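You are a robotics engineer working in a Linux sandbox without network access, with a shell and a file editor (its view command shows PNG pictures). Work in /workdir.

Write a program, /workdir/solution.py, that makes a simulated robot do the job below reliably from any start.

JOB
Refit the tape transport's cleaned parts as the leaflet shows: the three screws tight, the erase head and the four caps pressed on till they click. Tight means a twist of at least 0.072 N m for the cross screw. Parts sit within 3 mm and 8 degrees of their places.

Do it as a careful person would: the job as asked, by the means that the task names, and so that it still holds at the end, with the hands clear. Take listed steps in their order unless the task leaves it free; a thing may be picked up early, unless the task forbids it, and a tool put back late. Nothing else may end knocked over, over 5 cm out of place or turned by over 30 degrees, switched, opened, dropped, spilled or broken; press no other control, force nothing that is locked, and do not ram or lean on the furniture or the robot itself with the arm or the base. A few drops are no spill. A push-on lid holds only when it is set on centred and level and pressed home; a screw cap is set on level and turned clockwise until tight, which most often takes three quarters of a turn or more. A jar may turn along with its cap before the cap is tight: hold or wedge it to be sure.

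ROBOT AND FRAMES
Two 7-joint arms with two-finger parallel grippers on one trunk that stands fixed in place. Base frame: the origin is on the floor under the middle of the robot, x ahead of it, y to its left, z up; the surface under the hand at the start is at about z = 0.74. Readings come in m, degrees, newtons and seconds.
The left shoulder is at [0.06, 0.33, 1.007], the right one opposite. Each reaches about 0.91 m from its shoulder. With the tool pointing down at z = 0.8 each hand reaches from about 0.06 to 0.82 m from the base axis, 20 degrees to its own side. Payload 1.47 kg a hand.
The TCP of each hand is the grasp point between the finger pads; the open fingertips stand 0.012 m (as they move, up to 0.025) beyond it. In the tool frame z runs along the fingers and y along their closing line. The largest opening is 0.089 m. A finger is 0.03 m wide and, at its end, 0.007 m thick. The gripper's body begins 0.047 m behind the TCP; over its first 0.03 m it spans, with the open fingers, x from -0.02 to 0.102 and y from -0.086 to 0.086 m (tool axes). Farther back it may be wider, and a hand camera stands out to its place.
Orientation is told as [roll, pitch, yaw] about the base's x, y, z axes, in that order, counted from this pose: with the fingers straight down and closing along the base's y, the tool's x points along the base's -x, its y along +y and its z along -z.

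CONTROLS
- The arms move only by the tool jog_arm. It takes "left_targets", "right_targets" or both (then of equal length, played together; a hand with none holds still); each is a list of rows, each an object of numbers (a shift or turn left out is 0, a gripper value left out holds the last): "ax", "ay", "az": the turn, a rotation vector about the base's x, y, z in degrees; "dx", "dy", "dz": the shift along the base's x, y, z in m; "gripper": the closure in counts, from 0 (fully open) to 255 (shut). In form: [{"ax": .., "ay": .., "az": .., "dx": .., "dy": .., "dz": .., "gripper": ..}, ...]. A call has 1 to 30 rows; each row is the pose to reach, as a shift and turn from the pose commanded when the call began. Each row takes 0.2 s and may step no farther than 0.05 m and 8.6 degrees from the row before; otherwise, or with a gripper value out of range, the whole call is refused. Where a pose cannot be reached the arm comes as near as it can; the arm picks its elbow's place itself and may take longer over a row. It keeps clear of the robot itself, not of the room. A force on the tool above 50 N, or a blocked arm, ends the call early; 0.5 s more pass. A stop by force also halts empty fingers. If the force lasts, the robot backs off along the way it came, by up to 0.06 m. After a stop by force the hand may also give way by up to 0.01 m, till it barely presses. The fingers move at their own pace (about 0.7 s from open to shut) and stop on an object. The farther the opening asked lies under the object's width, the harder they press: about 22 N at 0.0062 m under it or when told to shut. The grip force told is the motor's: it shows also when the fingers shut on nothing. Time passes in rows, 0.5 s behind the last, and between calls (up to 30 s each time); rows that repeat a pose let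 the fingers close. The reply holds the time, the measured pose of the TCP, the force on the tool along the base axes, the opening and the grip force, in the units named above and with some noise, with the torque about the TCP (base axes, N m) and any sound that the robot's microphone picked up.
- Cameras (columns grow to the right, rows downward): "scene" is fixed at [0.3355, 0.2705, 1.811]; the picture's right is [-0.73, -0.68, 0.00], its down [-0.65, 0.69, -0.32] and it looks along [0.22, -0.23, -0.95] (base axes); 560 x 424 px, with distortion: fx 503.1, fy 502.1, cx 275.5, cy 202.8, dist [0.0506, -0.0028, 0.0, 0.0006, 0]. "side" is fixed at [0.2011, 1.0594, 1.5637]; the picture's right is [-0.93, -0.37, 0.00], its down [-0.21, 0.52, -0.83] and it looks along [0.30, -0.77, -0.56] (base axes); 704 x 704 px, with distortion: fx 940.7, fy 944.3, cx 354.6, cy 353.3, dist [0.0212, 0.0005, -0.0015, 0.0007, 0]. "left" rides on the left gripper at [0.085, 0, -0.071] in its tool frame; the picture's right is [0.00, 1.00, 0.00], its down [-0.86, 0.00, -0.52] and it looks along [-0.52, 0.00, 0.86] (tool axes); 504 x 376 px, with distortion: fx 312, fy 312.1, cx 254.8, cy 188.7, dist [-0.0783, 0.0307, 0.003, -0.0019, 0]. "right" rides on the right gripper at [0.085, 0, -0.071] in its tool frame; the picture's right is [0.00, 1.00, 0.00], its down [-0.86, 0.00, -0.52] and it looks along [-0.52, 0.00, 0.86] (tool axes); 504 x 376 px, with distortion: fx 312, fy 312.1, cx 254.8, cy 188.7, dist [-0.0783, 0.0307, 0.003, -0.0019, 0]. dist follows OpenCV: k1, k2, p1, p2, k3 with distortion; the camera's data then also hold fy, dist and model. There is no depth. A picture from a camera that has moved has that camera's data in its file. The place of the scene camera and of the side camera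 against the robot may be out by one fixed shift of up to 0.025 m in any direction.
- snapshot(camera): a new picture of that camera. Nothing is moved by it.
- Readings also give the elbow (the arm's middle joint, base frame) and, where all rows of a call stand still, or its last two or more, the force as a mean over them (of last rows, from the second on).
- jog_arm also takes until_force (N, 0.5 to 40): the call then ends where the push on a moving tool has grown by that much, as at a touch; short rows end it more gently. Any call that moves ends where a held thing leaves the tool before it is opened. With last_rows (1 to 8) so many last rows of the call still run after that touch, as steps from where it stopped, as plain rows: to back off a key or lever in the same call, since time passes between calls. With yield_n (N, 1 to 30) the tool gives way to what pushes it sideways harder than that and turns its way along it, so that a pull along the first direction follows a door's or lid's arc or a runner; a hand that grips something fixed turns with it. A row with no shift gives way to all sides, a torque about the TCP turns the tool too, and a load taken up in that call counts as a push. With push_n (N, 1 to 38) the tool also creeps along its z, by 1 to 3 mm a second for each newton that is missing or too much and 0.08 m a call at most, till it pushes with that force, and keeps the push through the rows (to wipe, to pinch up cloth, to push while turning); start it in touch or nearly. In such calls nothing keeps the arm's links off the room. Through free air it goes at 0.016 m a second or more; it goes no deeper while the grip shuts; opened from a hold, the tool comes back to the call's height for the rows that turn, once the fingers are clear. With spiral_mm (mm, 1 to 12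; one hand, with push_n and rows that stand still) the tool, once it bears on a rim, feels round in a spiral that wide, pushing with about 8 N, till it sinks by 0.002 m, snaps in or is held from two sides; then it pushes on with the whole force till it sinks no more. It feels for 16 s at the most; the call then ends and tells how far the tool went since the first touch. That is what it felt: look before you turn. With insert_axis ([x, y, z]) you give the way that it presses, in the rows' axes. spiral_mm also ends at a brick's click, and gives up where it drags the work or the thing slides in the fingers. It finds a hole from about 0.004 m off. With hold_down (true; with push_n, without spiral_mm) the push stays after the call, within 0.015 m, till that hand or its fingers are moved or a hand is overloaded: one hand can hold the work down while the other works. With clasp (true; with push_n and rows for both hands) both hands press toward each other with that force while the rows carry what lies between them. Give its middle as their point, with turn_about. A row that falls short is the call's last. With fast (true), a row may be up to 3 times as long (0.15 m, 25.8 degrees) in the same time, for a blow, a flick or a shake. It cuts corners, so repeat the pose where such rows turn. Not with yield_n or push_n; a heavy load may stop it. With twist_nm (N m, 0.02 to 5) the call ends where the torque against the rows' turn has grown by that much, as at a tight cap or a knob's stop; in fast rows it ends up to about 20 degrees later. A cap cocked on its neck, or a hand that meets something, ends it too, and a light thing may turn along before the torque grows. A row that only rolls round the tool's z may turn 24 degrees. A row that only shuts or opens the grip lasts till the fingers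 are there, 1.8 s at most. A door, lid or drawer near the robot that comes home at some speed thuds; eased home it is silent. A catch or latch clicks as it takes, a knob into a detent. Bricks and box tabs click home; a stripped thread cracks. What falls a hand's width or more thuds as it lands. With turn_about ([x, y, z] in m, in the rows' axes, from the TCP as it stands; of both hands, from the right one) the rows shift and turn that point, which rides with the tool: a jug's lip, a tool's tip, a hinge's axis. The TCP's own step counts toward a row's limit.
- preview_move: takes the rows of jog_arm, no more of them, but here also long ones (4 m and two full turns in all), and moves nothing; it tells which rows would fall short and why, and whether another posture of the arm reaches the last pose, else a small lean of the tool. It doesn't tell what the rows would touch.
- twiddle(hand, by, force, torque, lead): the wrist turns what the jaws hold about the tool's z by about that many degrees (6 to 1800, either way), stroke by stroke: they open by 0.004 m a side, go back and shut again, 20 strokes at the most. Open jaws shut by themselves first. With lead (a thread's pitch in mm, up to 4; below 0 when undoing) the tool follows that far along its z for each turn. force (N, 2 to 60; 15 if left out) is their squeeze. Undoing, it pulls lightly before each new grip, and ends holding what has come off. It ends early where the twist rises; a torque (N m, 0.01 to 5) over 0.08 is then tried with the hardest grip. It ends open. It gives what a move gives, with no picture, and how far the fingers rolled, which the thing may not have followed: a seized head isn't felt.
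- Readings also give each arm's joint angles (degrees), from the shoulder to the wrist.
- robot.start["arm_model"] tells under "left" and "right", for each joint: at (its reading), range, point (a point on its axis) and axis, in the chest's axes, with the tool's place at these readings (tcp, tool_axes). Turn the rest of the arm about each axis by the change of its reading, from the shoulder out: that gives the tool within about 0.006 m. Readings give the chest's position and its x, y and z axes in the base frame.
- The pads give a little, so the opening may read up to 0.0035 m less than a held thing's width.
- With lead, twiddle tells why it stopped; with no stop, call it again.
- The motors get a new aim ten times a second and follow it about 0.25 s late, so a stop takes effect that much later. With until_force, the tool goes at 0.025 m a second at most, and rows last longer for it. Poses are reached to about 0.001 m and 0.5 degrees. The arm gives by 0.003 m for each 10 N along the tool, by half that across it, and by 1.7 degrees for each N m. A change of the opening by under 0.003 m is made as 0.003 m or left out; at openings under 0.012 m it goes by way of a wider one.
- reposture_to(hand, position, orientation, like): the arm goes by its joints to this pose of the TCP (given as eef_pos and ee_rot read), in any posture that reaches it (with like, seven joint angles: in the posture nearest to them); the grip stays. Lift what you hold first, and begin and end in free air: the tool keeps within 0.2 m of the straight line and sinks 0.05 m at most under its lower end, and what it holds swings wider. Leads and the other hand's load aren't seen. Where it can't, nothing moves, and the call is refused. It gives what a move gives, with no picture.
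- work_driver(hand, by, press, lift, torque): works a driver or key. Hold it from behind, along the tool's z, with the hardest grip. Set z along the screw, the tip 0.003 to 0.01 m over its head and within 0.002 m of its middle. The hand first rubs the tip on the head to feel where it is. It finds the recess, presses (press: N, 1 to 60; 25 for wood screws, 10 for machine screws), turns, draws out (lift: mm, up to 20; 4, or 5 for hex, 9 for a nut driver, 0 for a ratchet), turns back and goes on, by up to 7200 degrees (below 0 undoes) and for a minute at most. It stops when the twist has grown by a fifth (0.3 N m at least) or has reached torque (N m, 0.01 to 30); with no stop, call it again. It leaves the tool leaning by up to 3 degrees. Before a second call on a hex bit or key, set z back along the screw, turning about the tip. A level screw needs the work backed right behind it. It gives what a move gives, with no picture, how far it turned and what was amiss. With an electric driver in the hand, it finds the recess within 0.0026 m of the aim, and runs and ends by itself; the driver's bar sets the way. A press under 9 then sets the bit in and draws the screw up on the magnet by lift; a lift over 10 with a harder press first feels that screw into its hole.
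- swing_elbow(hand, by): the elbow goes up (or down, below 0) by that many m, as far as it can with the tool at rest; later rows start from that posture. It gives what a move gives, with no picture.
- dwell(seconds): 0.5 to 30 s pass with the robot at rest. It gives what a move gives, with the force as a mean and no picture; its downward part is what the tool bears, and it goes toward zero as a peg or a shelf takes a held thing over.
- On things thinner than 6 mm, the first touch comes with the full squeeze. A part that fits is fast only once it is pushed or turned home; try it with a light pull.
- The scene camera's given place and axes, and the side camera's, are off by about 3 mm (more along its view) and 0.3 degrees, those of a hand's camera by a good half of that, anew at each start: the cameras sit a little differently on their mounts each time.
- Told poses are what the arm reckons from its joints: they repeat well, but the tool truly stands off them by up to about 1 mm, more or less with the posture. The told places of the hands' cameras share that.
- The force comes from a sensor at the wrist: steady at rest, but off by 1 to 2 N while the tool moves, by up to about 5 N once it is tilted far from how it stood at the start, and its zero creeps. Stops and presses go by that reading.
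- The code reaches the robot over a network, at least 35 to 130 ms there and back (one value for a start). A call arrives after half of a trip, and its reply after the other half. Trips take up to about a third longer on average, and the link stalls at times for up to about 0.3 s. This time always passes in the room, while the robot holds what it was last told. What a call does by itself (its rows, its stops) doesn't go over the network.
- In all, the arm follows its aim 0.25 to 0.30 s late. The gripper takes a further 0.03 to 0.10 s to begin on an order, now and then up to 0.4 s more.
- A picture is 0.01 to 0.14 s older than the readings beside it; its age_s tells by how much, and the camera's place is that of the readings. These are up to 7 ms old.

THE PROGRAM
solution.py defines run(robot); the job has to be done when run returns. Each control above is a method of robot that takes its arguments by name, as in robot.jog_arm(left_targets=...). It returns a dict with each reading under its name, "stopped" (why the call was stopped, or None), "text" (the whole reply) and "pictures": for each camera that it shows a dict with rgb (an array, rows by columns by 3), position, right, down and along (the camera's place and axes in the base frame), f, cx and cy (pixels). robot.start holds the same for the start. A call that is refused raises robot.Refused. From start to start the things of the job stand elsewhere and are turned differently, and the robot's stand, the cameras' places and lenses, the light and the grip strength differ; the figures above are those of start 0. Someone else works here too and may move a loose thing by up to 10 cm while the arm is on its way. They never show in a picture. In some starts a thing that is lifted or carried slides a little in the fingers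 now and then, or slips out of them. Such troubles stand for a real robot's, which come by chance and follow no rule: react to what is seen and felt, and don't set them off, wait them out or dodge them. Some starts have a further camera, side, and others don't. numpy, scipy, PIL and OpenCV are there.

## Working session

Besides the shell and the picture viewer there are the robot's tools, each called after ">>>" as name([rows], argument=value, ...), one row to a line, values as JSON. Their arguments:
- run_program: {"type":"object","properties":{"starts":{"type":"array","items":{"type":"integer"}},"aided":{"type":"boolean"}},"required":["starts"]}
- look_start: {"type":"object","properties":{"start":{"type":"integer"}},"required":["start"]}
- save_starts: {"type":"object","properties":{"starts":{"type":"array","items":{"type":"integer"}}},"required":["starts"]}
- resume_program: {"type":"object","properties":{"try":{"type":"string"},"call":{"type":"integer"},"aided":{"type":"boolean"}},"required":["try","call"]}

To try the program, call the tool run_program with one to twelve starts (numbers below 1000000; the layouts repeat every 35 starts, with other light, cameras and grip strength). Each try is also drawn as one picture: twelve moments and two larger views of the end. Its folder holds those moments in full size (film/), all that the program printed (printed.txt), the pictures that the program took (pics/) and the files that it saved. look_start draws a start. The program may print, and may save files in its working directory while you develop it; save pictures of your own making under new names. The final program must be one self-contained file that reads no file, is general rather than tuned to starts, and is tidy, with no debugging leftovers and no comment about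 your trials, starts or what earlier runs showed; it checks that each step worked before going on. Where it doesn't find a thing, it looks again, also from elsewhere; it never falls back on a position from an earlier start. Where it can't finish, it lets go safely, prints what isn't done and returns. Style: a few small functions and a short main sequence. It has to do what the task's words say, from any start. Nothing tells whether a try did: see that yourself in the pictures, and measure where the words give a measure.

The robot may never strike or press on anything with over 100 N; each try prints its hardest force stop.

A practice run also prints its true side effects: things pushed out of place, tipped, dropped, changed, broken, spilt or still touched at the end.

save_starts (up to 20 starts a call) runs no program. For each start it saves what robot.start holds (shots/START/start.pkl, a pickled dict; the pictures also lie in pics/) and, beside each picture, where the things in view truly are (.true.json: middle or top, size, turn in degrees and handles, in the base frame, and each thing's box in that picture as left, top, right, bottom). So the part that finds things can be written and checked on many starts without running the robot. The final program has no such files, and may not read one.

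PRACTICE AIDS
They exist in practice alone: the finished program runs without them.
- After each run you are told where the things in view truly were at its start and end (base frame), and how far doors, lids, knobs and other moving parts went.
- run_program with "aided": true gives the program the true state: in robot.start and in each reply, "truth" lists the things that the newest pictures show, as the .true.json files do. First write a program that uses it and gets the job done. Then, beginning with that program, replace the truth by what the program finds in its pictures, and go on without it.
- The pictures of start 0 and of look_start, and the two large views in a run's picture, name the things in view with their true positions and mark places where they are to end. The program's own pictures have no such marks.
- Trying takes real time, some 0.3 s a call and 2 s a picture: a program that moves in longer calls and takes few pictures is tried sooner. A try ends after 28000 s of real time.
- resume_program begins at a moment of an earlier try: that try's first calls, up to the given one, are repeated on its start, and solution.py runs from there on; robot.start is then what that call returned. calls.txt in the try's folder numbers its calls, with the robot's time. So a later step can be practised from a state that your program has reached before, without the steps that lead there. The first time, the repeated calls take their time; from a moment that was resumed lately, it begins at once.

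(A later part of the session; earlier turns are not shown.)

```bash
cd /workdir; cat src/30_arm.py src/40_plan.py
```

```text
# ---------------------------------------------------------------- arms

DOWN = turn(Y, 180)
FULL = 0.0888


def facing(yaw, tilt=0):
    """The tool pointing down with its camera toward a compass direction; a tilt turns the camera's side up."""
    return turn(Z, yaw + 180) @ turn(Y, tilt) @ DOWN


def swing(a, b, axis):
    """Degrees from one direction to another about an axis."""
    return np.degrees(np.arctan2(dot(np.cross(a, b), axis), dot(a, b)))


def apart(a, b):
    """How far two poses differ: the shift, with the turn counted at 0.1 m from its axis."""
    return np.linalg.norm(difference(a, b) * [1, 1, 1, 0.1, 0.1, 0.1])


def between(start, goal, step=0.045):
    """Evenly spaced poses after the start, up to the goal."""
    way = difference(start, goal)
    count = int(np.ceil(max(np.linalg.norm(way[:3]) / step, np.degrees(np.linalg.norm(way[3:])) / 8, 1)))
    return [moved(start, way * (i + 1) / count) for i in range(count)]


def row_of(numbers):
    return dict(zip(("dx", "dy", "dz", "ax", "ay", "az"), map(float, [*numbers[:3], *np.degrees(numbers[3:])])))


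def body_points(opening):
    """Points all over the gripper's body, its camera and the wrist."""
    return np.vstack([points for shape in (palm(opening), WRIST) for points in (shape.edge_points, shape.skin_points)])


class Arm:
    """One arm with its hand and camera. What it holds is a Thing with a pose in the tool's frame."""

    def __init__(self, robot, side):
        self.robot, self.side, self.reply = robot, side, robot.start
        self.sign = 1 if side == "left" else -1
        shoulder = robot.start["arm_model"][side]["point"][0]
        self.shoulder = robot.start["chest position"] + np.dot(shoulder, robot.start["chest axes"])
        self.parking = at(550, 450 * self.sign, 1030) @ facing(0)
        self.aim, self.mount = self.pose, CAMERA
        self.bench = self.other = self.held = None

    def read(self, name):
        return np.array(self.reply[f"{self.side}_{name}"])

    @property
    def pose(self):
        roll, pitch, yaw = self.read("ee_rot")
        return shift(self.read("eef_pos")) @ turn(Z, yaw) @ turn(Y, pitch) @ turn(X, roll) @ DOWN

    @property
    def width(self):
        return round(float(self.read("width")), 4)

    def bearing(self, point):
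        return swing(X, (point - self.shoulder) * [1, 1, 0], Z)

    def joints(self, poses):
        """Joint angles that give tool poses with the elbow straight up, and how far the arm is stretched."""
        upper, lower, z = 0.2977, 0.3512, poses[..., :3, 2]
        hub = poses[..., :3, 3] - 0.2468 * z - self.shoulder
        forearm = unit(hub * [1, 1, 0])
        for _ in range(8):
            lever = unit(forearm - z * dot(forearm, z)[..., None])
            wrist = hub - 0.076 * lever
            out, span = unit(wrist * [1, 1, 0]), np.linalg.norm(wrist, axis=-1)
            slope, excess = np.arccos(wrist[..., 2] / span), (upper ** 2 - lower ** 2) / span
            lift = slope - np.arccos(np.clip((span + excess) / (2 * upper), -1, 1)) - 0.1773
            dip = slope + np.arccos(np.clip((span - excess) / (2 * lower), -1, 1)) + 0.2225
            forearm = out * np.sin(dip)[..., None] + Z * np.cos(dip)[..., None]
        angles = [swing(X, out, Z), np.degrees(lift), 0 * lift, np.degrees(dip - lift),
                  swing(np.cross(Z, out), np.cross(lever, z), forearm), angle(forearm, z), swing(lever, poses[..., :3, 0], z)]
        return np.stack(angles, -1) * np.where(np.arange(7) % 2, 1, -self.sign), span

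    def effort(self, poses, margin=0.4):
        """A cost for each tool pose; endless at full stretch, by the other arm, or with a straight or wound-up wrist."""
        angles, span = self.joints(poses)
        _, _, _, _, twist, bend, roll = np.moveaxis(abs(angles), -1, 0)
        side = np.minimum(self.sign * poses[..., 1, 3], self.sign * (poses[..., 1, 3] - 0.25 * poses[..., 1, 2]))
        room = np.min([(0.645 - span) / 0.005, (span - 0.25) / 0.005, (140 - twist) / 30, (bend - 12) / 6,
                       (170 - roll) / 10, (side + 0.25) / 0.02], axis=0)
        return np.where(room > margin, 4 / (abs(room) + 0.1) - 0.8 + (twist / 120) ** 2 + (roll / 170) ** 2, np.inf)

    def above(self, poses, height):
        """Poses lifted to a height where they lie lower, and drawn in a little where the arm would not reach so far."""
        poses, rise = poses.copy(), np.maximum(height - poses[..., 2, 3], 0)
        poses[..., 2, 3] += rise
        excess = np.clip(self.joints(poses)[1] - 0.638, 0, rise / 6)
        poses[..., :3, 3] -= excess[..., None] * unit((poses[..., :3, 3] - self.shoulder) * [1, 1, 0])
        return poses

    def call(self, control, **arguments):
        self.reply = getattr(self.robot, control)(**arguments)
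        if self.bench and any(sound in self.reply["text"].partition("heard:")[2] for sound in ("click", "snap")):
            self.bench.clicked = True
        return self.reply["stopped"]

    def jog(self, poses, opening=None, **options):
        """Moves through poses; gives why it stopped early, if it did."""
        grip = {} if opening is None else {"gripper": int(round(np.clip(255 * (1 - opening / FULL), 0, 255)))}
        for batch in (poses[first:first + 30] for first in range(0, len(poses), 30)):
            rows = [row_of(difference(self.aim, pose)) | grip for pose in batch]
            stopped = self.call("jog_arm", **{f"{self.side}_targets": rows}, **options)
            if not options and not stopped and apart(self.pose, batch[-1]) > 0.012:
                stopped = "it fell short"
            if stopped:
                way = unit(difference(self.aim, batch[-1])[:3])
                self.aim = shift(way * (way @ difference(self.aim, self.pose)[:3])) @ self.aim if options else self.pose
                return stopped
            self.aim = batch[-1]
        return None

    def move(self, poses, opening=None):
        stopped = self.jog(poses, opening)
        if stopped and not self.reply["stopped"] and apart(self.pose, poses[-1]) < 0.03:
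            stopped = self.jog(between(self.aim, poses[-1]) + [poses[-1]], opening)
        if stopped:
            raise Trouble(f"the {self.side} arm stopped: {stopped}")

    def go(self, goal, opening=None, step=0.02):
        """Goes straight through free air and comes to rest at the goal."""
        self.move(between(self.aim, goal, step) + [goal] * 2, opening)
        for waited in (False, True, True):
            if apart(self.pose, goal) > 0.002:
                self.aim = self.pose if waited else self.aim
                self.move(between(self.aim, goal) + [goal] * 2)

    def touch(self, goal, force, step=0.001):
        """Goes straight toward the goal till it meets that force; tells whether it did."""
        return bool(self.jog(between(self.aim, goal, step) + [goal], until_force=force))

    def grip(self, opening):
        """Sets the fingers, after taking off any load under which the arm has given way."""
        if apart(self.pose, self.aim) > 0.002 and np.linalg.norm(self.read("contact_force")) > 2.5:
            self.move([self.pose] * 2)
        self.move([self.aim] * 2, opening)

    def align(self, goal, point=np.zeros(3), tolerance=0.0004):
        """Comes down to a pose again and again, as each arrival errs anew, till a point on the tool is over its place."""
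        errors = []
        for _ in range(7):
            self.move(between(self.aim, raised(goal, 3), 0.01) + [goal] * 2)
            errors.append((apply(self.pose, point) - apply(goal, point)) * [1, 1, 0])
            if np.linalg.norm(errors[-1]) < tolerance:
                return
            if len(errors) % 2 == 0:
                self.aim = shift(0.6 * np.mean(errors[-2:], axis=0)) @ self.aim

    def sweep(self, start, goal, winding):
        """Poses from one to another that tilt and roll the tool evenly, with so many extra turns."""
        ends = []
        for pose in (start, goal):
            tilt, bearing = Rotation.align_vectors([pose[:3, 2]], [-Z])[0], self.bearing(pose[:3, 3])
            roll = (swing(X, tilt.inv().apply(pose[:3, 0]), Z) - bearing + 180) % 360 - 180
            ends.append(np.r_[pose[:3, 3], tilt.as_rotvec(degrees=True), bearing + roll + 360 * winding * len(ends)])
        way = ends[1] - ends[0]
        count = int(np.ceil(max(np.linalg.norm(way[:3]) / 0.045, (np.linalg.norm(way[3:6]) + abs(way[6])) / 8, 1)))
        return [shift(step[:3]) @ turn(step[3:6], 1) @ facing(step[6]) for step in np.linspace(*ends, count + 1)[1:]]

    def route(self, goal, opening):
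        """Poses that lead up, across and down to a goal, clear of all that stands on the table."""
        ground, points = self.bench.relief().widened(10), [fingers(opening).feet, body_points(opening)]
        points = np.vstack(points + ([apply(self.held.pose, self.held.shape.feet)] if self.held else []))
        for detour, level, winding in itertools.product((0, 1), np.arange(0.8, 1.1, 0.025), (0, 1, -1)):
            start, end = self.above(self.aim, level), self.above(goal, level)
            middle = shift([0.52, (start[1, 3] + end[1, 3]) / 2, max(level, 0.9)]) @ facing(0)
            across = self.sweep(start, middle, 0) + self.sweep(middle, end, winding) if detour else self.sweep(start, end, winding)
            poses = np.array([start] + across)
            smooth = abs(np.diff(self.joints(poses)[0], axis=0)).max() < 30 and np.isfinite(self.effort(poses[1:], 0)).all()
            if smooth and ground.clearance(apply(poses, points)).min() > 0.012:
                up = between(self.aim, start, 0.03) + [start] if start[2, 3] > self.aim[2, 3] else []
                return up + across + [end] * bool(end[2, 3] > goal[2, 3])
        raise Trouble(f"the {self.side} arm has no free way")

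    def travel(self, goal, opening=None):
        """Goes to a pose anywhere over the table, once the other arm is out of the way."""
        if not self.other.held and goal is not self.parking:
            self.other.park()
        poses = self.route(goal, max(self.width, opening or 0))
        for stretch in np.array_split(poses, 1 + len(poses) // 10):
            self.move(list(stretch), opening)
            self.raise_elbow()
        self.go(goal, step=0.03)

    def raise_elbow(self):
        """Brings the elbow back up once it has wandered aside, the sooner on the side of the wall."""
        lean = self.read("joint angles")[2]
        if abs(lean) > 45 or (lean > 15 and self.side == "right"):
            self.call("swing_elbow", hand=self.side, by=0.2)

    def park(self):
        if apart(self.aim, self.parking) > 0.02:
            self.travel(self.parking)

    def reposture(self, goal):
        """Goes to a pose by the joints, ending with the elbow straight up."""
        orientation = Rotation.from_matrix((goal @ DOWN)[:3, :3]).as_euler("xyz", degrees=True)
        stopped = self.call("reposture_to", hand=self.side, position=goal[:3, 3].tolist(),
                            orientation=orientation.tolist(), like=self.joints(goal)[0].tolist())
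        self.aim = self.pose if stopped else goal

    def look(self):
        """A view through the hand's camera; the arm is to be at rest."""
        picture = self.robot.snapshot(camera=self.side)["pictures"][self.side]
        return View(picture, self.pose @ self.mount, [(fingers(self.width), self.pose), (palm(FULL), self.pose)])

    def calibrate(self):
        """Measures how the camera sits on the hand, by the open fingers in its picture; gives that view."""
        view = self.look()
        view.screens, screens = [], view.screens
        steps = itertools.product((0, -2.5, 2.5), (0, -2.5, 2.5), (0, -3, 3, -6, 6))
        guesses = [shift(view.pose[:3, :3] @ step * MM) @ self.pose for step in steps]
        hand, agreement = best_fit(fingers(self.width), guesses, [view], leeway(3, 0.2), (4, 3, 2, 1.5, 1, 1, 1), 1)
        if agreement.mean() < 0.25:
            raise Trouble(f"the {self.side} camera does not show the fingers")
        self.mount = inverse(hand) @ view.pose
        view.pose, view.screens = self.pose @ self.mount, screens
        return view


# ---------------------------------------------------------------- choosing how to hold and carry

OPEN_BY, RELEASE_BY = 0.009, 0.005
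SPARES = OPEN_BY, OPEN_BY / 2
WASHER_PERCHES = np.array([at(-11, 190, 7), at(-11, 250, 7), at(84.5, -352, 9)])


class Room:
    """Tells how well a hand fits in among the things on the table."""

    def __init__(self, bench, but=None):
        self.arms, self.mat, self.relief = bench.arms, bench.mat, bench.relief(but)
        self.snug, self.ample, self.wide = (self.relief.widened(radius) for radius in (1, 3, 9))

    def crowding(self, tools, openings):
        """A cost for how near the hand comes to things; endless where it would touch them."""
        jaws = np.vstack([fingers(opening).edge_points for opening in openings])
        jaws = apply(np.float32(tools), np.float32(jaws[jaws[:, 2] > jaws[:, 2].max() - 0.03][::3]))
        cost = np.where(self.relief.clearance(jaws) < -0.0005, np.inf, 0)
        left = np.isfinite(cost)
        jaws, body = jaws[left], apply(np.float32(tools[left]), np.float32(body_points(max(openings))))
        cost[left] = (np.where(self.snug.clearance(body) < 0.001, np.inf, 0) + 3 * (self.wide.clearance(body) < 0.003)
                      + 8 * (self.ample.clearance(body) < 0.001) + 8 * (self.snug.clearance(jaws) < -0.0005)
                      + np.clip(0.5 - self.ample.clearance(jaws) / 0.002, 0, 2))
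        return cost

    def strain(self, tools, *openings):
        """For each arm, a cost for each tool pose with the fingers at these openings; endless where it cannot be taken."""
        size, tools = tools.shape[:-2], tools.reshape(-1, 4, 4)
        tilt, skew = angle(tools[:, :3, 2], -Z), abs(angle(tools[:, :3, 1], Z) - 90)
        cost, left = np.full((2, len(tools)), np.inf), (tilt < 68) & (skew < 25)
        for row, arm in zip(cost, self.arms):
            row[left] = (arm.effort(tools[left]) + arm.effort(arm.above(tools[left], 0.875))) / 2
        left = np.flatnonzero(np.isfinite(cost).any(0))
        for batch in np.array_split(left, 1 + len(left) // 500):
            cost[:, batch] += (tilt[batch] / 45) ** 2 + (skew[batch] / 10) ** 2 + self.crowding(tools[batch], openings)
        return cost.reshape(2, *size)

    def holding(self, kind, pose, *spares):
        """The cost of a hand at a part, with the fingers so much wider than it: by arm, turn and grip."""
        grips, widths, _ = kind.grips
        tools = (pose @ kind.turns)[:, None] @ inverse(grips)
        cost = np.empty((2, *tools.shape[:2]))
        for width in np.unique(widths):
            cost[..., widths == width] = self.strain(tools[:, widths == width], *(width + spare for spare in spares))
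        return cost

    def resting_places(self, kind, near, rests=(), taken=()):
        """Poses in which a part can be laid down on free ground: near a point, and where both arms reach."""
        grid, ground = ground_grid(0.01, 0.0).reshape(-1, 3), self.relief.plus(taken)
        if kind is THRUST_WASHER:
            return [pose for pose in self.mat @ WASHER_PERCHES if ground.clearance(pose[None, :3, 3]) > -MM]
        level = ground.widened(40).under(grid) - ground.widened(-25).under(grid) < 0.001
        grid = grid[level & (ground.under(grid) < MAT_TOP + MM) & (grid[:, 0] > 0.4) & (grid[:, 0] < 0.72)]
        anchors = near[:2], (0.5, 0), (0.55, 0.2), (0.55, -0.2)
        spots = np.unique([grid[np.linalg.norm(grid[:, :2] - anchor, axis=1).argmin(), :2] for anchor in anchors], axis=0)
        return [laid(kind.shape, rest, np.array([[*spot, yaw, 0, 0]]), ground)[0]
                for spot in spots for rest in rests or kind.rests for yaw in kind.yaws(rest, 60)]


def cheapest(cost, what):
    if not np.isfinite(cost.min()):
        raise OutOfReach(f"no hand can get at the {what}")
    return np.unravel_index(cost.argmin(), cost.shape)


Move = collections.namedtuple("Move", "arm tool held width opening stop turn")


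def ways_to_take(bench, room, part):
    """The pose at which a part is taken, with the costs by spare opening, arm, turn and grip.

    Where no hand can get at it as it lies, that pose is a little askew: the fingers will turn it so."""
    full = Room(bench)
    for size in np.linspace(0, 1, 60) ** 0.5:
        slant = size * bench.chance.uniform(-1, 1, 3) * [12, 12, 24]
        pose = raised(shift(part.middle) @ turn(slant, 1) @ shift(-part.middle) @ part.pose, 2 * size * bench.chance.random())
        costs = np.array([room.holding(part.kind, pose, 0, spare) + 2 * rank for rank, spare in enumerate(SPARES)])
        if size and np.isfinite(costs.min()):
            costs = (costs + [full.holding(part.kind, pose, spare) for spare in SPARES]) / 2
        if np.isfinite(costs.min()):
            break
    return pose, costs


def plan(bench, part, goals, whim):
    """The next move of a part toward a goal (a seat, or a pose on the table).

    It goes by way of other stops if one grip won't do, or if the part leans on something or cannot be taken exactly."""
    kind, room = part.kind, Room(bench, part)
    pose, starts = ways_to_take(bench, room, part)
    leaning = bool(apart(pose, part.pose) > 0.1 * MM or (kind.leaning(pose) and part.middle[2] < PLATE_TOP))
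    grips, widths, own = kind.grips
    own = own + whim * bench.chance.random(len(own))

    def holding(stop):
        if isinstance(stop, Seat):
            return room.holding(kind, raised(bench.home(stop), stop.drop), 0, RELEASE_BY) + (stop not in goals[:1])
        return room.holding(kind, stop, 0, OPEN_BY) + 4 * kind.leaning(stop)

    start, stops, ends = starts.min((0, 2)), list(goals), [holding(goal) for goal in goals]
    if leaning or (start + np.min(ends, (0, 2)) + own).min() > 10:
        stops += room.resting_places(kind, part.middle, kind.rests + [pose] * leaning)
        stops += [seat for seat in SCREW_SEATS[1:] + WASHER_SEATS if seat.kind is kind and seat not in bench.fitted]
        ends += [holding(stop) for stop in stops[len(goals):]]
    least = np.min(ends, 2)
    legs = np.array([(one + least + own).min((1, 2)) + 3 for one in least])
    to_go = np.where(np.arange(len(stops)) < len(goals), 0, np.inf)
    for _ in range(2):
        to_go = np.minimum(to_go, (legs + to_go).min(1))
    if leaning:
        to_go = np.minimum(to_go + [8 * isinstance(stop, Seat) for stop in stops], 20)
    stop, side, grip = cheapest(start + least + own + to_go[:, None, None], kind.name)
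    spare, first_turn = cheapest(starts[:, side, :, grip], kind.name)
    return Move(bench.arms[side], pose @ kind.turns[first_turn] @ inverse(grips[grip]), Thing(kind, grips[grip]),
                widths[grip], widths[grip] + SPARES[spare], stops[stop], kind.turns[ends[stop][side, :, grip].argmin()])


def nose_down(point, opening):
    """Tool poses, upright and tilted, that have the fingers' lowest point at a given one."""
    return np.array([shift(point) @ at(0, 0, 3.9) @ facing(yaw, tilt) @ at(12 * np.sign(tilt), 0, 3.9 - fingertip(opening) / MM)
                     for tilt in (0, 15, 30, 45) for yaw in range(0, 360, 15)])


def change_of_hands(bench):
    """A cost for bringing in an arm that is parked."""
    return np.array([[float(apart(arm.aim, arm.parking) < 0.02)] for arm in bench.arms])
```

```bash
cd /workdir; cat src/50_skills.py
```

```text
# ---------------------------------------------------------------- looking around

def set_up(robot):
    """Brings both arms to an easy posture, measures their cameras and finds the mat."""
    arms, views = (Arm(robot, "left"), Arm(robot, "right")), []
    for arm in arms:
        arm.reposture(at(560, 330 * arm.sign, 1030) @ facing(0))
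        arm.go(arm.aim, FULL)
        views.append(arm.calibrate())
        arm.go(arm.parking, step=0.045)
    bench = Bench(find_mat(views), arms)
    for arm, other in zip(arms, arms[::-1]):
        arm.bench, arm.other = bench, other
    return bench


def survey(bench):
    """Looks the whole table over, from slightly other places each time, and notes what lies where."""
    views, stray = [], bench.chance.uniform(-15, 15, 2)
    for arm in sorted(bench.arms, key=lambda arm: apart(arm.aim, arm.parking) < 0.02):
        for x, z, tilt, stations in ((-45, 182, 0, (400, 240, 80)), (80, 165, 22, (80, 240, 400))):
            for y in stations:
                pose = bench.mat @ at(x + stray[0], y * arm.sign + stray[1], z) @ facing(0, tilt)
                while not np.isfinite(arm.effort(pose, 1)):
                    pose = shift((arm.parking - pose)[:3, 3] * [0.05, 0.05, 0]) @ pose
                arm.travel(pose, FULL)
                views.append(arm.look())
    bench.mat = fit_mat(bench.mat, views)
    take_stock(bench, views)


def close_look(bench, spot, whim=0.5):
    """Two views of a spot from close by; the whim is how much chance has a say in their choice."""
    choices = np.array(list(itertools.product((0.145, 0.17, 0.2, 0.24), (20, 0, 38, 55), range(0, 360, 20))))
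    middles = np.array([shift(spot) @ facing(yaw, tilt) @ shift(-CAMERA[:3, 3] - distance * CAMERA[:3, 2])
                        for distance, tilt, yaw in choices])
    pairs, room = middles[:, None] @ np.array([at(0, -40, 0), at(0, 40, 0)]), Room(bench)
    rays = spot + unit(apply(pairs, CAMERA[:3, 3]) - spot)[:, :, None] * np.linspace(0.02, 0.07, 12)[:, None]
    cost = (room.strain(raised(pairs, -12), FULL).max(2) + change_of_hands(bench) + 3 * (room.relief.clearance(rays) < 0).sum(1)
            + choices[:, 0] / 0.02 + abs(choices[:, 1] - 20) / 15 + whim * bench.chance.random(len(choices))
            + [angle(middles[:, :3, 0], arm.aim[:3, 0]) / 90 for arm in bench.arms])
    side, best = cheapest(cost, "place to be looked at")
    arm, views = bench.arms[side], []
    for pose in sorted(pairs[best], key=lambda pose: apart(pose, arm.aim)):
        arm.travel(pose, FULL)
        views.append(arm.look())
    return views


def inspect(bench, kind, spot):
    """Looks closely for a part at a spot; what is seen replaces what was noted there."""
    seen = [(view, bench.evidence(view)) for view in close_look(bench, spot)]
    bench.loose = [thing for thing in bench.loose if thing.kind is not kind or np.linalg.norm(thing.middle - spot) > 0.006]
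    for (view, odds), (shape, pose) in itertools.product(seen, bench.others()):
        blank_out(odds, view, shape.solids, pose)
    part = recognise(kind, spot, seen, bench.relief().widened(-1), True)
    bench.loose += [part] if part else []
    return part


def locate(bench, kind):
    """A loose part of a kind, seen from close by just now."""
    for _ in range(3):
        for spot in bench.chance.permutation([thing.middle for thing in bench.loose if thing.kind is kind]):
            if part := inspect(bench, kind, spot):
                return part
        while bench.hints.get(kind):
            if part := inspect(bench, kind, bench.hints[kind].pop(0)):
                return part
        survey(bench)
    raise Trouble(f"no {kind.name} is to be seen")


def sight_chassis(bench, views, screens=(), base=None):
    """Corrects the place of the chassis, and of one part on it, by views in which more things stand in the way."""
    for view in views:
        view.screens += list(screens)
    plain = [copy.copy(view) for view in views]
    for view in plain:
        view.screens = view.screens + bench.assembly()[1:]
    pose, agreement = best_fit(CHASSIS, around(bench.chassis, 2), plain, leeway((2, 2, 0.3), (0.05, 0.05, 1)), (4, 3, 2, 1.5, 1, 0.8))
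    if agreement.mean() < 0.25:
        raise Trouble("the chassis is not where it was")
    bench.chassis = pose
    if base:
        part = bench.fitted[base]
        part.pose = inverse(pose) @ fit(part.shape, pose @ part.pose, views, leeway((0.4, 0.4, 0.02), (0.02, 0.02, 2)), (2, 1.5, 1, 0.8))[0]


def sight_load(arm, view):
    """How the held part sits in the hand, as a view shows it; its distance from the camera is taken as known."""
    guess, closing = arm.pose @ arm.held.pose, arm.pose[:3, 1]
    ray, pivot = unit(apply(guess, arm.held.shape.middle) - view.eye), shift(apply(arm.pose, fingertip(arm.width) * Z * 0.8))
    axes = np.array([np.cross(closing, ray), closing, ray])
    guesses = around(guess, 2.5, axes[:1]) + [pivot @ turn(closing, pitch) @ inverse(pivot) @ guess for pitch in (-12, 12)]
    slack = leeway((1, 0.5, 0.06), 0, axes.T) + leeway(0, (0.5, 2, 1), arm.pose)
    pose, agreement = best_fit(arm.held.shape, guesses, [view], slack, (3, 2, 1.5, 1, 1, 0.8))
    if agreement.mean() < 0.2:
        raise Trouble(f"the {arm.held.kind.name} does not sit in the fingers as it was taken")
    return inverse(arm.pose) @ pose


# ---------------------------------------------------------------- handling

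ATTEMPTS, PUSHES = 7, (16, 26, 36)


def take(arm, held, width, name):
    """Shuts the fingers on a part of known width."""
    arm.grip(0)
    if abs(arm.width - width) > max(0.12 * width + 0.0003, 0.0013):
        arm.grip(max(width, arm.width) + OPEN_BY)
        raise Trouble(f"the fingers did not find the {name}")
    arm.held = held


def let_go(arm):
    arm.held = None
    arm.grip(max(arm.width + RELEASE_BY, 0.013))


def lift(arm, millimetres):
    arm.move(between(arm.aim, raised(arm.aim, millimetres), 0.012))


def pick(part, arm, tool, held, width, opening):
    arm.travel(raised(tool, 36), opening)
    if not arm.touch(raised(tool, 4), 5, 0.004):
        arm.touch(raised(tool, -0.7), 3)
    error = (inverse(arm.pose) @ tool)[:3, 3]
    if np.linalg.norm(error) > 0.0025:
        raise Trouble(f"the fingers met something beside the {part.kind.name}")
    take(arm, Thing(part.kind, shift(error * [1, 0, 1]) @ held.pose), width, part.kind.name)
    arm.bench.loose.remove(part)
    lift(arm, 36)


def lay_down(arm, pose):
    """Sets the held part down at a pose."""
    tool, kind = pose @ inverse(arm.held.pose), arm.held.kind
    arm.travel(raised(tool, 14))
    arm.touch(raised(tool, -3), 4, 0.002)
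    let_go(arm)
    arm.bench.loose.append(Thing(kind, kind.levelled(pose)))
    lift(arm, 30)


def feel_in(arm, tool, seat):
    """Lowers the held part onto its seat; where it lands on the rim, tries the likeliest place not yet tried."""
    foot, across, rim = arm.held.pose[:3, 3], unit(tool[:3, 1] * [1, 1, 0]), seat.entry
    places = arm.bench.chance.standard_t(5, (500, 2)) * MM @ [1.1 * np.cross(across, Z), 0.6 * across]
    neighbours = np.linalg.norm(places[:, None] - places, axis=2) < seat.play * MM
    odds, goal = np.ones(len(places)), tool
    for _ in range(14):
        arm.align(raised(goal, rim + 2.5), foot)
        mouth = raised(goal, seat.entry - 4)
        arm.jog(between(arm.aim, mouth, MM) + between(mouth, raised(goal, seat.drop - seat.force / 2), 2 * MM), until_force=seat.force)
        error = apply(arm.pose, foot) - apply(tool, foot)
        log("probe", error)  # dev
        if error[2] / MM < seat.entry - seat.lead or arm.bench.clicked:
            return
        rim = np.clip(error[2] / MM, rim, seat.entry + 6)
        odds[np.linalg.norm((places - error)[:, :2], axis=1) < seat.play * MM] *= 0.2
        goal = shift(places[(neighbours @ odds).argmax()]) @ tool
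    raise Trouble(f"the {seat.name} does not go in")


def giving_way(arm, point):
    """Where to aim for a straight push down at a point: a little inward, as the arm gives outward."""
    lever = point - arm.shoulder
    return lever * [1, 1, 0] * lever[2] / dot(lever[:2], lever[:2]) - Z


def push_home(arm):
    """Pushes straight down, harder and harder, till a click is heard."""
    way = giving_way(arm, arm.pose[:3, 3])
    for force in PUSHES:
        if not arm.bench.clicked:
            arm.touch(shift(way * (force + 14) * MM) @ arm.aim, force, 0.002)


def insert(arm, seat, symmetry):
    """Puts the held part over its post or into its hole."""
    bench = arm.bench
    for approach in (arm.travel, arm.go):
        approach(raised(bench.home(seat) @ symmetry @ inverse(arm.held.pose), seat.entry + 9))
        view, before = arm.look(), arm.held.pose
        arm.held.pose = sight_load(arm, view)
        sight_chassis(bench, [view], [(arm.held.shape, arm.pose @ arm.held.pose)], seat.base)
        if apart(arm.held.pose, before) < 0.007:
            break
    bench.clicked = False
    feel_in(arm, bench.home(seat) @ symmetry @ inverse(arm.held.pose), seat)
    swivel = (bench.chassis @ seat.pose - bench.home(seat))[:3, 3] * [1, 1, 0]
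    if np.linalg.norm(swivel) > 0.0009:
        arm.touch(shift(swivel + 0.6 * MM * unit(swivel)) @ arm.aim, 4)
    if seat.clicks:
        push_home(arm)
    let_go(arm)
    lift(arm, 24)


def press(bench, seat):
    """Presses on a part with the shut fingers."""
    tools = nose_down(apply(bench.home(seat), seat.kind.shape.corners[:, 2].max() * Z), 0)
    turning = [angle(tools[:, :3, 0], arm.aim[:3, 0]) / 90 for arm in bench.arms]
    side, best = cheapest(Room(bench).strain(raised(tools, -1), 0) + change_of_hands(bench) + turning, seat.name)
    arm, tool = bench.arms[side], tools[best]
    arm.travel(raised(tool, seat.entry + 8))
    arm.grip(0)
    arm.touch(tool, 5, 0.002)
    push_home(arm)
    arm.go(raised(tool, 24), step=0.012)


def sight_seat(bench, seat):
    """The pose of the part that was put on a seat."""
    shape, play = seat.kind.shape, 2 if seat.base else 0.3
    for whim in (0.5, 5):
        views = close_look(bench, apply(bench.home(seat), shape.middle), whim)
        sight_chassis(bench, views, base=seat.base)
        for view in views:
            view.screens += [(part.shape, bench.chassis @ part.pose) for other, part in bench.fitted.items() if other is not seat]
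        guesses = [raised(bench.home(seat), height) for height in np.arange(0, 1 if seat.base else seat.entry, 3)]
        slack = leeway((0.6, 0.6, 0.6 if seat.base else 2), (play, play, 3))
        pose, agreement = best_fit(shape, guesses, views, slack, (3, 2, 1.5, 1, 1, 0.8)[bool(seat.base):])
        if agreement.mean() > 0.32:
            return pose
    raise Trouble(f"the {seat.name} is not on its seat")


def back_off(bench):
    """After a trouble: lifts the hands, and notes whether they have lost what they held."""
    for arm in bench.arms:
        arm.raise_elbow()
        if arm.aim[2, 3] < 0.87:
            arm.go(arm.above(arm.aim, 0.87), step=0.012)
        if arm.width < 0.002:
            arm.held = None


def recover(bench):
    """After a trouble: backs off, and lays down what is held."""
    back_off(bench)
    for arm in bench.arms:
        if arm.held:
            room, kind = Room(bench), arm.held.kind
            places = room.resting_places(kind, arm.aim[:3, 3], kind.rests + [facing(0) @ arm.held.pose])
            poses = np.array(places)[:, None] @ kind.turns
            cost = room.strain(raised(poses @ inverse(arm.held.pose), 2), arm.width + RELEASE_BY)[bench.arms.index(arm)]
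            lay_down(arm, poses[cheapest(cost + [[9 * kind.leaning(place)] for place in places], "table")])


def carry(bench, part, goals, whim):
    """Makes one move of a part toward a goal; gives the stop that it came to."""
    move = plan(bench, part, goals, whim)
    pick(part, *move[:5])
    if isinstance(move.stop, Seat):
        insert(move.arm, move.stop, move.turn)
    else:
        lay_down(move.arm, move.stop @ move.turn)
    return move.stop


def set_aside(bench, part, taken):
    """Moves a loose part to free ground, clear of some more (shape, pose)."""
    if part := inspect(bench, part.kind, part.middle):
        carry(bench, part, Room(bench, part).resting_places(part.kind, part.middle, taken=taken), 0)


def make_room(bench, part):
    """Sets aside the nearest neighbour of a part that no hand can get at."""
    gaps = {other: np.linalg.norm(other.middle - part.middle) - other.shape.radius for other in bench.loose
            if other is not part and other.kind.holds}
    if gaps and min(gaps.values()) < 0.04:
        set_aside(bench, min(gaps, key=gaps.get), [(HEAD_DRUM.shape, shift(part.middle))])


def goals_for(bench, part, seat):
    """Where a part is to go next: to its seat or, if it stands on its head, where it tips over on its side."""
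    if (part.pose @ part.kind.turns)[:, 2, 2].max() > -0.9:
        return [seat]
    slants = [turn(Y, slant) @ turn(Z, yaw) for slant in (97.5, 112.5) for yaw in (0, 90)[:1 + (part.kind.fold < 3)]]
    return Room(bench, part).resting_places(part.kind, part.middle, slants)


def bring(bench, part, seat, whim):
    """Carries a part to its seat, changing grips on the way if need be."""
    kind = seat.kind
    for _ in range(5):
        try:
            stop = carry(bench, part, goals_for(bench, part, seat), whim)
        except OutOfReach:
            make_room(bench, part)
            raise
        if stop is seat:
            return
        if isinstance(stop, Seat):
            bench.loose.append(part := Thing(kind, sight_seat(bench, stop)))
        else:
            part = inspect(bench, kind, bench.loose[-1].middle) or locate(bench, kind)
    raise Trouble(f"the {kind.name} cannot be turned the right way up")


def misfit(bench, seat, tolerance):
    """Checks a part that was put on its seat, pressing it till it clicks if it should; gives it back if it sits wrong."""
    bench.fitted[seat] = part = Thing(seat.kind, seat.pose)
    for tries_left in range(2 * seat.clicks, -1, -1):
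        if seat.clicks and bench.clicked:
            return None
        pose = sight_seat(bench, seat)
        if tries_left:
            press(bench, seat)
    marks = part.shape.middle + np.outer([-0.017, 0.017] if seat.kind.fold < 3 else [0], X)
    errors = (apply(pose, marks) - apply(bench.home(seat), marks)) / MM
    height, aside = errors[:, 2].mean(), np.hypot(*errors[:, :2].T).max()
    log("height", height, "aside", aside)  # dev
    if height < 1.8 and aside < (tolerance if seat.kind.fold < 3 else 2):
        part.pose = inverse(bench.chassis) @ raised(pose, -height)
        return None
    del bench.fitted[seat]
    bench.loose.append(Thing(seat.kind, seat.kind.levelled(pose)))
    return bench.loose[-1]


def refit(bench, seat):
    """Fits one part, with new tries where something goes wrong."""
    part, last = None, f"the {seat.name} sits askew"
    for attempt in range(ATTEMPTS):
        try:
            bring(bench, part or locate(bench, seat.kind), seat, attempt / 2)
            if not (part := misfit(bench, seat, 0.8 + 0.2 * attempt)):
                return
        except Trouble as trouble:
            bench.fitted.pop(seat, None)
            part, last = None, trouble
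            recover(bench)
            if attempt % 2 or bench.missing(seat.kind):
                survey(bench)
    raise Trouble(last)
```

```bash
cd /workdir; cat src/60_driver.py src/70_main.py; cat dev/round3.py; cat mk.sh; ls dev tools
```

```text
# ---------------------------------------------------------------- the screwdriver

RAILS = at(-90.7, -380.3, 6.6) @ turn(Z, 90.25) @ turn(Y, 86.9)
HANDLE_WIDTH, DRIVING_REACH, HOVER, STROKE, TIGHT = 0.0315, 0.673, 18, 190, 0.12


def across_handle(station):
    """The driver in a hand that holds it from the side, so many mm from its tip."""
    return at(station, 0, 15) @ turn(Y, -90)


def end_meeting(sign):
    """A handover between a hand that holds the driver from the side and one behind it: tool poses and holds by arm."""
    beside, behind = at(480, 30 * sign, 970) @ turn(X, -30 * sign) @ facing(90 * sign), at(0, 0, 178) @ DOWN @ turn(Z, 90 * sign)
    return {sign: (beside, across_handle(125)), -sign: (beside @ across_handle(125) @ inverse(behind), behind)}


def side_meeting():
    """A handover between two hands that face each other across the handle."""
    right = at(450, 0, 970) @ turn(X, 90) @ facing(0)
    return {-1: (right, across_handle(170)), 1: (right @ at(45, 0, 30) @ turn(X, 180), across_handle(125))}


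def meetings_for(worker):
    """The handovers that take the driver from the right hand, which lifts it, into a hold from behind."""
    return [end_meeting(-1)] if worker.sign > 0 else [side_meeting(), end_meeting(1)]


def sight_driver(arm, views):
    """Corrects how the driver sits in the hand, by its blade. Only from behind does its tip show, which tells the pitch."""
    guess, views = arm.held.pose, [copy.copy(view) for view in views]
    for view in views:
        view.pose, view.screens = arm.mount, [(fingers(arm.width), np.eye(4)), (HANDLE, guess @ at(0, 0, 2))]
    pitches = range(-4, 5) if guess[2, 3] > 0.1 else [0]
    guesses = [turn(np.cross(guess[:3, 2], Y), skew) @ turn(Y, pitch) @ guess for skew in (0, -1.5, 1.5, -3, 3) for pitch in pitches]
    slack = leeway((0.3, 0.3, 0.05), 0, guess) + leeway(0, (1, 0.2 * len(pitches), 1), lever=apply(guess, BLADE.middle))
    pose, agreement = best_fit(BLADE, guesses, views, slack, favour=1)
    if agreement.mean() < 0.2:
        raise Trouble("the screwdriver does not sit in the fingers as it was taken")
    arm.held.pose = pose


def hand_over(bench, meeting, step):
    """Passes the driver to the other hand, a step on or back in the chain of handovers."""
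    giver = next(arm for arm in bench.arms if arm.held)
    taker, (station, hold), (target, new_hold) = giver.other, meeting[giver.sign], meeting[-giver.sign]
    giver.travel(station @ hold @ inverse(giver.held.pose))
    sight_driver(giver, [giver.look()])
    target = giver.pose @ giver.held.pose @ inverse(station @ hold) @ target
    taker.travel(target @ at(0, 0, -70), 0.05)
    try:
        if taker.touch(target, 5, 0.005):
            raise Trouble("the hand met the screwdriver too early")
        take(taker, Thing(SCREWDRIVER, new_hold), HANDLE_WIDTH, "screwdriver")
        giver.held, bench.handovers = None, bench.handovers + step
        giver.grip(0.05)
    finally:
        free = giver if taker.held else taker
        free.go(free.aim @ at(0, 0, -70))
        free.park()


def pass_driver(bench, meetings, count):
    """Passes the driver on or back till so many of the handovers lie behind it."""
    while step := int(np.sign(count - bench.handovers)):
        hand_over(bench, meetings[bench.handovers + min(step, 0)], step)


def fetch_driver(bench, hold):
    driver, bench.handovers = locate(bench, SCREWDRIVER), 0
    pick(driver, bench.arms[1], driver.pose @ inverse(hold), Thing(SCREWDRIVER, hold), HANDLE_WIDTH, 0.046)


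def stow_driver(bench):
    """Lays the driver between its rails."""
    arm, home = bench.arms[1], bench.mat @ RAILS
    arm.travel(raised(home @ inverse(arm.held.pose), 60))
    sight_driver(arm, [arm.look()])
    lay_down(arm, home)


def stroke_poses(arm, point):
    """The tool's poses in a clockwise stroke with the driver's tip at a point, leaning no more than the arm's reach asks."""
    blade, outward = shift(arm.held.pose[:3, 3]), unit((point - arm.shoulder) * [1, 1, 0])
    blade[:3, :3] = Rotation.align_vectors([-arm.held.pose[:3, 2]], [Z])[0].as_matrix()
    rolls = np.array([facing(arm.bearing(point) - roll) for roll in np.linspace(-STROKE / 2, STROKE / 2, 24)])
    for lean in range(15):
        tools = shift(point) @ turn(np.cross(outward, Z), lean) @ rolls @ inverse(blade)
        if np.isfinite(arm.effort(raised(tools, HOVER))).all():
            return tools
    raise Trouble("a screw is out of reach")


def aim_driver(arm, spot):
    """Brings the driver over a spot of the chassis and sights both anew; gives that spot in the base frame."""
    bench, views = arm.bench, [arm.look()]
    arm.travel(raised(stroke_poses(arm, apply(bench.chassis, spot))[0], HOVER))
    views.append(arm.look())
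    sight_driver(arm, views)
    sight_chassis(bench, views[1:], [(DRIVER, arm.pose @ arm.held.pose)])
    return apply(bench.chassis, spot)


def gauge(arm):
    """Measures how far the driver's tip stands out, by a light touch on the plate of the chassis."""
    spot = aim_driver(arm, np.array([22, 28, 30]) * MM) - 0.03 * Z
    tool = stroke_poses(arm, spot)[0]
    arm.move(between(arm.aim, raised(tool, 18), 0.02))
    if not arm.touch(raised(tool, -15), 3, 0.002):
        raise Trouble("the screwdriver's tip meets nothing")
    arm.held.pose = shift(Z * (apply(arm.pose, arm.held.pose[:3, 3]) - spot)[2]) @ arm.held.pose
    arm.go(raised(tool, 30 + HOVER))


def stroke(arm, head):
    """Sets the driver on a screw and turns it clockwise; tells whether the twist stopped it with the screw right down."""
    tools, tip = stroke_poses(arm, head), arm.held.pose[:3, 3]
    arm.align(raised(tools[0], 2.5), tip, 0.0009)
    arm.touch(raised(tools[0], -9), 4)
    log("touch", (apply(arm.pose, tip) - head) / MM)  # dev
    spin, inward = np.radians(STROKE) * tools[0][:3, :3] @ -arm.held.pose[:3, 2], 0.002 * (giving_way(arm, head) + Z)
    rows = [row_of(np.r_[(tool - tools[0])[:3, 3] + min(6 * share, 1) * inward, share * spin])
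            for tool, share in zip(tools, np.linspace(0, 1, len(tools)))]
    stopped = arm.call("jog_arm", **{f"{arm.side}_targets": rows[1:]}, push_n=10, twist_nm=TIGHT)
    depth = (head - apply(arm.pose, tip))[2] / MM
    log("end", (apply(arm.pose, tip) - head) / MM, "rolled", (swing(arm.pose[:3, 0], tools[0][:3, 0], Z) + 30) % 360 - 30)  # dev
    draw_out(arm, head)
    return "torque" in (stopped or "") and 4 < depth < 6.8


def draw_out(arm, head):
    """Lifts the driver clear of a screw."""
    arm.aim = arm.pose
    arm.go(raised(arm.aim, HOVER + (head - apply(arm.aim, arm.held.pose[:3, 3]))[2] / MM), step=0.012)


def work(arm, head):
    """Leaves a screw to the robot's own driving, which feels for the recess; tells whether it came tight."""
    arm.align(raised(stroke_poses(arm, head)[0], 3), arm.held.pose[:3, 3], 0.0009)
    try:
        stopped = arm.call("work_driver", hand=arm.side, by=270, press=12, lift=4, torque=TIGHT)
    except arm.robot.Refused:
        stopped = arm.call("dwell", seconds=0.5)
    draw_out(arm, head)
    return "twist has grown" in (stopped or "")


def tighten(arm, seat):
    """Drives a screw that stands in its hole till the twist shows that it is tight."""
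    head = apply(seat.pose, 0.0193 * Z)
    for strokes in (11, 6):
        gauge(arm)
        if any(drive(arm, aim_driver(arm, head)) for drive in [stroke] * strokes + [work] * 2):
            return
    raise Trouble(f"the {seat.name} does not come tight")


def tighten_screws(bench, worker):
    """Fetches the driver, tightens the screws and puts it back."""
    slack, meetings, last = [seat for seat in SCREW_SEATS if seat in bench.fitted], meetings_for(worker), None
    for tries_left in range(ATTEMPTS, -1, -1):
        try:
            if not any(arm.held for arm in bench.arms):
                fetch_driver(bench, meetings[0][-1][1])
            while slack and tries_left > 1:
                pass_driver(bench, meetings, len(meetings))
                tighten(worker, slack[0])
                slack.pop(0)
            pass_driver(bench, meetings, 0)
            stow_driver(bench)
        except Trouble as trouble:
            last = trouble
            back_off(bench)
        else:
            if not slack:
                return
            break
    raise Trouble(last)


# ---------------------------------------------------------------- moving the chassis

def in_the_way(bench, points, shifts, margins):
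    """For each shift of the chassis, which points it would come nearer to than their margins."""
    places = apply(inverse(bench.chassis), points - shifts[:, None, None] * np.linspace(0, 1, 12)[:, None, None])
    gaps = (abs(places[..., :2]) - [0.12, 0.085]).max(-1)
    return gaps.min(1) < np.minimum(margins, gaps[:, 0] - MM)


def crowded_parts(bench, shifts):
    middles = np.reshape([apply(part.pose, part.shape.middle) for part in bench.loose], (-1, 3))
    return in_the_way(bench, middles, shifts, [min(part.shape.radius, 0.03) + 0.015 for part in bench.loose])


def choose_worker(bench):
    """The arm that is to drive the screws, and the shift of the chassis that brings them into its reach."""
    holes = apply(bench.chassis, [seat.pose[:3, 3] for seat in SCREW_SEATS])
    shifts = np.array([[x, y, 0] for x in range(-150, 1, 5) for y in range(-150, 151, 5)]) * MM
    lengths = np.linalg.norm(shifts, axis=1)
    spans = np.array([np.linalg.norm((holes + shifts[:, None] - arm.shoulder)[..., :2], axis=2).max(1) for arm in bench.arms])
    cost = (lengths > 0) + lengths / 0.03 + (np.maximum(spans - DRIVING_REACH, 0) / 0.015) ** 2
    cost += 50 * in_the_way(bench, apply(bench.mat, HOLDERS.corners[::5]), shifts, 0.015).any(1)
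    cost += crowded_parts(bench, shifts) @ [6 if part.kind is THRUST_WASHER else 1.5 for part in bench.loose]
    side, best = cheapest(cost + [[0], [0.3]], "screws")
    return bench.arms[side], shifts[best]


def clear_way(bench, way):
    """Sets aside the parts that a shift of the chassis would push."""
    taken = [(CHASSIS, shift(share * way) @ bench.chassis) for share in (0.5, 1)]
    for _ in range(8):
        part = next(itertools.compress(bench.loose, crowded_parts(bench, way[None])[0]), None)
        if part is None:
            return
        set_aside(bench, part, taken)
    raise Trouble("parts keep lying in the way of the chassis")


def drag(bench, way):
    """Slides the chassis over the mat by its drum."""
    for _ in range(3):
        goal, spot = bench.chassis[:3, 3] + way, apply(bench.chassis, at(-20, 42, 2.5)[:3, 3])
        clear_way(bench, way)
        sight_chassis(bench, close_look(bench, spot))
        tools = nose_down(apply(bench.chassis, at(-20, 42, 2.5)[:3, 3]), 0.0575)
        cost = Room(bench).strain(tools, 0.07) + [arm.effort(arm.above(shift(way) @ tools, 0.875), 1) for arm in bench.arms]
        side, best = cheapest(cost + abs(tools[:, :3, 0] @ unit(way)), "chassis")
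        arm, tool = bench.arms[side], tools[best]
        arm.travel(raised(tool, 40), 0.07)
        arm.touch(tool, 5, 0.004)
        take(arm, None, 0.0575, "drum")
        for _ in range(2):
            arm.touch(shift(way - (arm.pose - tool)[:3, 3] * [1, 1, 0]) @ arm.aim, 38, 0.004)
        bench.chassis = shift((arm.pose - tool)[:3, 3] * [1, 1, 0]) @ bench.chassis
        arm.grip(0.07)
        lift(arm, 40)
        survey(bench)
        way = (goal - bench.chassis[:3, 3]) * [1, 1, 0]
        if np.linalg.norm(way) < 0.012:
            return
    raise Trouble("the chassis does not slide")


def bring_into_reach(bench):
    """Slides the chassis to where an arm can drive its screws, if need be; gives that arm."""
    worker, way = choose_worker(bench)
    if np.linalg.norm(way) > 0.008:
        drag(bench, way)
    return worker


def put_back(bench, origin):
    way = (origin - bench.chassis[:3, 3]) * [1, 1, 0]
    if np.linalg.norm(way) > 0.04:
        drag(bench, way)


# ---------------------------------------------------------------- the job

def steps_of(bench):
    """The job in the leaflet's order, as (name, action)."""
    def fitting(*seats):
        return [(seat.name, functools.partial(refit, bench, seat)) for seat in seats]

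    origin = bench.chassis[:3, 3]
    return [("bringing the chassis into reach", lambda: bring_into_reach(bench)),
            *fitting(DRUM_SEAT, AUDIO_SEAT, *SCREW_SEATS),
            ("tightening the screws", lambda: tighten_screws(bench, bring_into_reach(bench))),
            *fitting(*LATER_SEATS),
            ("putting the chassis back", lambda: put_back(bench, origin))]


def run(robot):
    bench, steps = None, [("the whole job", None)]
    try:
        bench = set_up(robot)
        survey(bench)
        steps = steps_of(bench)
        while steps:
            steps[0][1]()
            steps.pop(0)
    except (Trouble, robot.Refused) as trouble:
        print(f"Stopped, as {trouble}. Not done: {', '.join(name for name, _ in steps)}.")
    for action in (lambda: recover(bench), *(arm.park for arm in bench.arms)) if bench else ():
        with contextlib.suppress(Trouble, robot.Refused):
            action()


# ================================================================ development variants
BUDGET, ATTEMPTS = 50 * 60, 3
VARIANTS = VARIANT_TABLE


class TimeUp(Exception):
    pass


def _budget(self, control, _inner=Arm.call, **k):
    if time.time() - DEV["t0"] > BUDGET:
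        raise TimeUp()
    return _inner(self, control, **k)


Arm.call = _budget


def washer_test(bench, tests):
    part = locate(bench, THRUST_WASHER)
    spots = [p for p in Room(bench, part).resting_places(RETAINING_CAP, np.array([0.55, 0.15, 0.75]), [UPRIGHT]) if p[2, 3] > 0.745]
    carry(bench, part, spots[:1], 0)
    for force, opening, tilt in tests:
        part = inspect(bench, THRUST_WASHER, bench.loose[-1].middle) or locate(bench, THRUST_WASHER)
        tools = np.array([shift(part.pose[:3, 3]) @ at(0, 0, 3.9) @ facing(yaw, tilt) @ at(12 * np.sign(tilt), 0, 3.9 - fingertip(0.022) / MM) for yaw in range(0, 360, 15)])
        side, best = cheapest(Room(bench, part).strain(raised(tools, 1), 0.022, 0.031) + 3 * abs(tools[:, 0, 1]), "washer")
        arm, tool = bench.arms[side], tools[best]
        arm.travel(raised(tool, 20), 0.029)
        arm.touch(raised(tool, -5), 3, 0.002)
        log("WASHER TEST", force, opening, tilt, "touch", dd(tool, arm.pose))
        arm.jog([arm.aim] * 5, push_n=force)
        log("pressed", dd(tool, arm.pose))
        arm.jog([arm.aim] * 4, opening, push_n=force)
        log("shut", dd(tool, arm.pose), arm.width)
        arm.aim = arm.pose
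        arm.jog(between(arm.aim, raised(tool, 25), 0.006) + [raised(tool, 25)] * 2)
        log("lifted", dd(tool, arm.pose), arm.width, arm.read("finger_force"))
        arm.aim = arm.pose
        arm.look()
        if arm.width > 0.018:
            arm.jog([arm.aim] * 2, 0)
            log("squeezed", arm.width)
        if arm.width > 0.018:
            arm.touch(raised(tool, -2), 3, 0.002)
        arm.grip(0.03)
        lift(arm, 30)


def run(robot):
    variant = VARIANTS.get(tuple(robot.start["left_eef_pos"]), "d")
    log("variant", variant)
    bench = set_up(robot)
    log("mounts", [dd(CAMERA, arm.mount) for arm in bench.arms], "mat", pp(bench.mat))
    survey(bench)
    origin, named = bench.chassis[:3, 3], {seat.name: seat for seat in LATER_SEATS}
    fitting = lambda *seats: [functools.partial(refit, bench, named.get(seat, seat)) for seat in seats]
    tightening = [lambda: tighten_screws(bench, bring_into_reach(bench))]
    steps = [lambda: bring_into_reach(bench)]
    if "d" in variant:
        steps += fitting(DRUM_SEAT, AUDIO_SEAT, *SCREW_SEATS) + tightening + fitting(*LATER_SEATS)
    if "e" in variant:
        steps += fitting(DRUM_SEAT, SCREW_SEATS[1]) + tightening + [lambda: put_back(bench, origin)] + fitting(*LATER_SEATS)
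    if "w" in variant:
        steps += [lambda: washer_test(bench, [(8, 0.0212, 0), (8, 0, 0), (20, 0.0212, 0), (20, 0, 0), (8, 0.0205, 0), (30, 0, 0), (12, 0, 30)])]
    if "a" in variant:
        steps += fitting("erase head", "supply washer", "supply reel", "supply cap", "idler wheel", "idler cap", "pinch roller", "pinch cap",
                         "take-up washer", "take-up reel", "take-up cap", DRUM_SEAT, AUDIO_SEAT, *SCREW_SEATS)
    if "b" in variant:
        steps += fitting("pinch roller", "idler wheel", "idler cap", "pinch cap", "supply washer", "supply reel", "supply cap",
                         "take-up washer", "take-up reel", "take-up cap", "erase head")
    if "v" in variant:
        steps += [lambda: washer_test(bench, [(20, 0.0212, 0), (8, 0.0212, 0), (14, 0.0205, 0)])]
    steps += [lambda: put_back(bench, origin)]
    try:
        for step in steps:
            try:
                step()
            except (Trouble, robot.Refused, KeyError) as trouble:
                log("STEP FAILED", repr(trouble))
                print("failed:", trouble)
        for arm in bench.arms:
            arm.park()
    except TimeUp:
        print("time up")
# sh mk.sh dev [extra files] | sh mk.sh final
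if [ "$1" = final ]; then cat src/*.py | grep -v '# dev$' > solution.py
else shift; cat src/*.py "$@" dev/trace.py > ${OUT:-solution.py}; fi
dev:
round1.py
round2.py
round3.py
trace.py

tools:
base.py
bundle.py
dev.py
fits.py
harness.py
insp.py
ld.py
lg.sh
lq.sh
maps.py
mock.py
mont.py
mos.py
omos.py
ov.py
plans.py
reinsp.py
rel.py
replan.py
restock.py
rt.py
sh.py
snaps.py
spot.py
tab.py
variants.py
```

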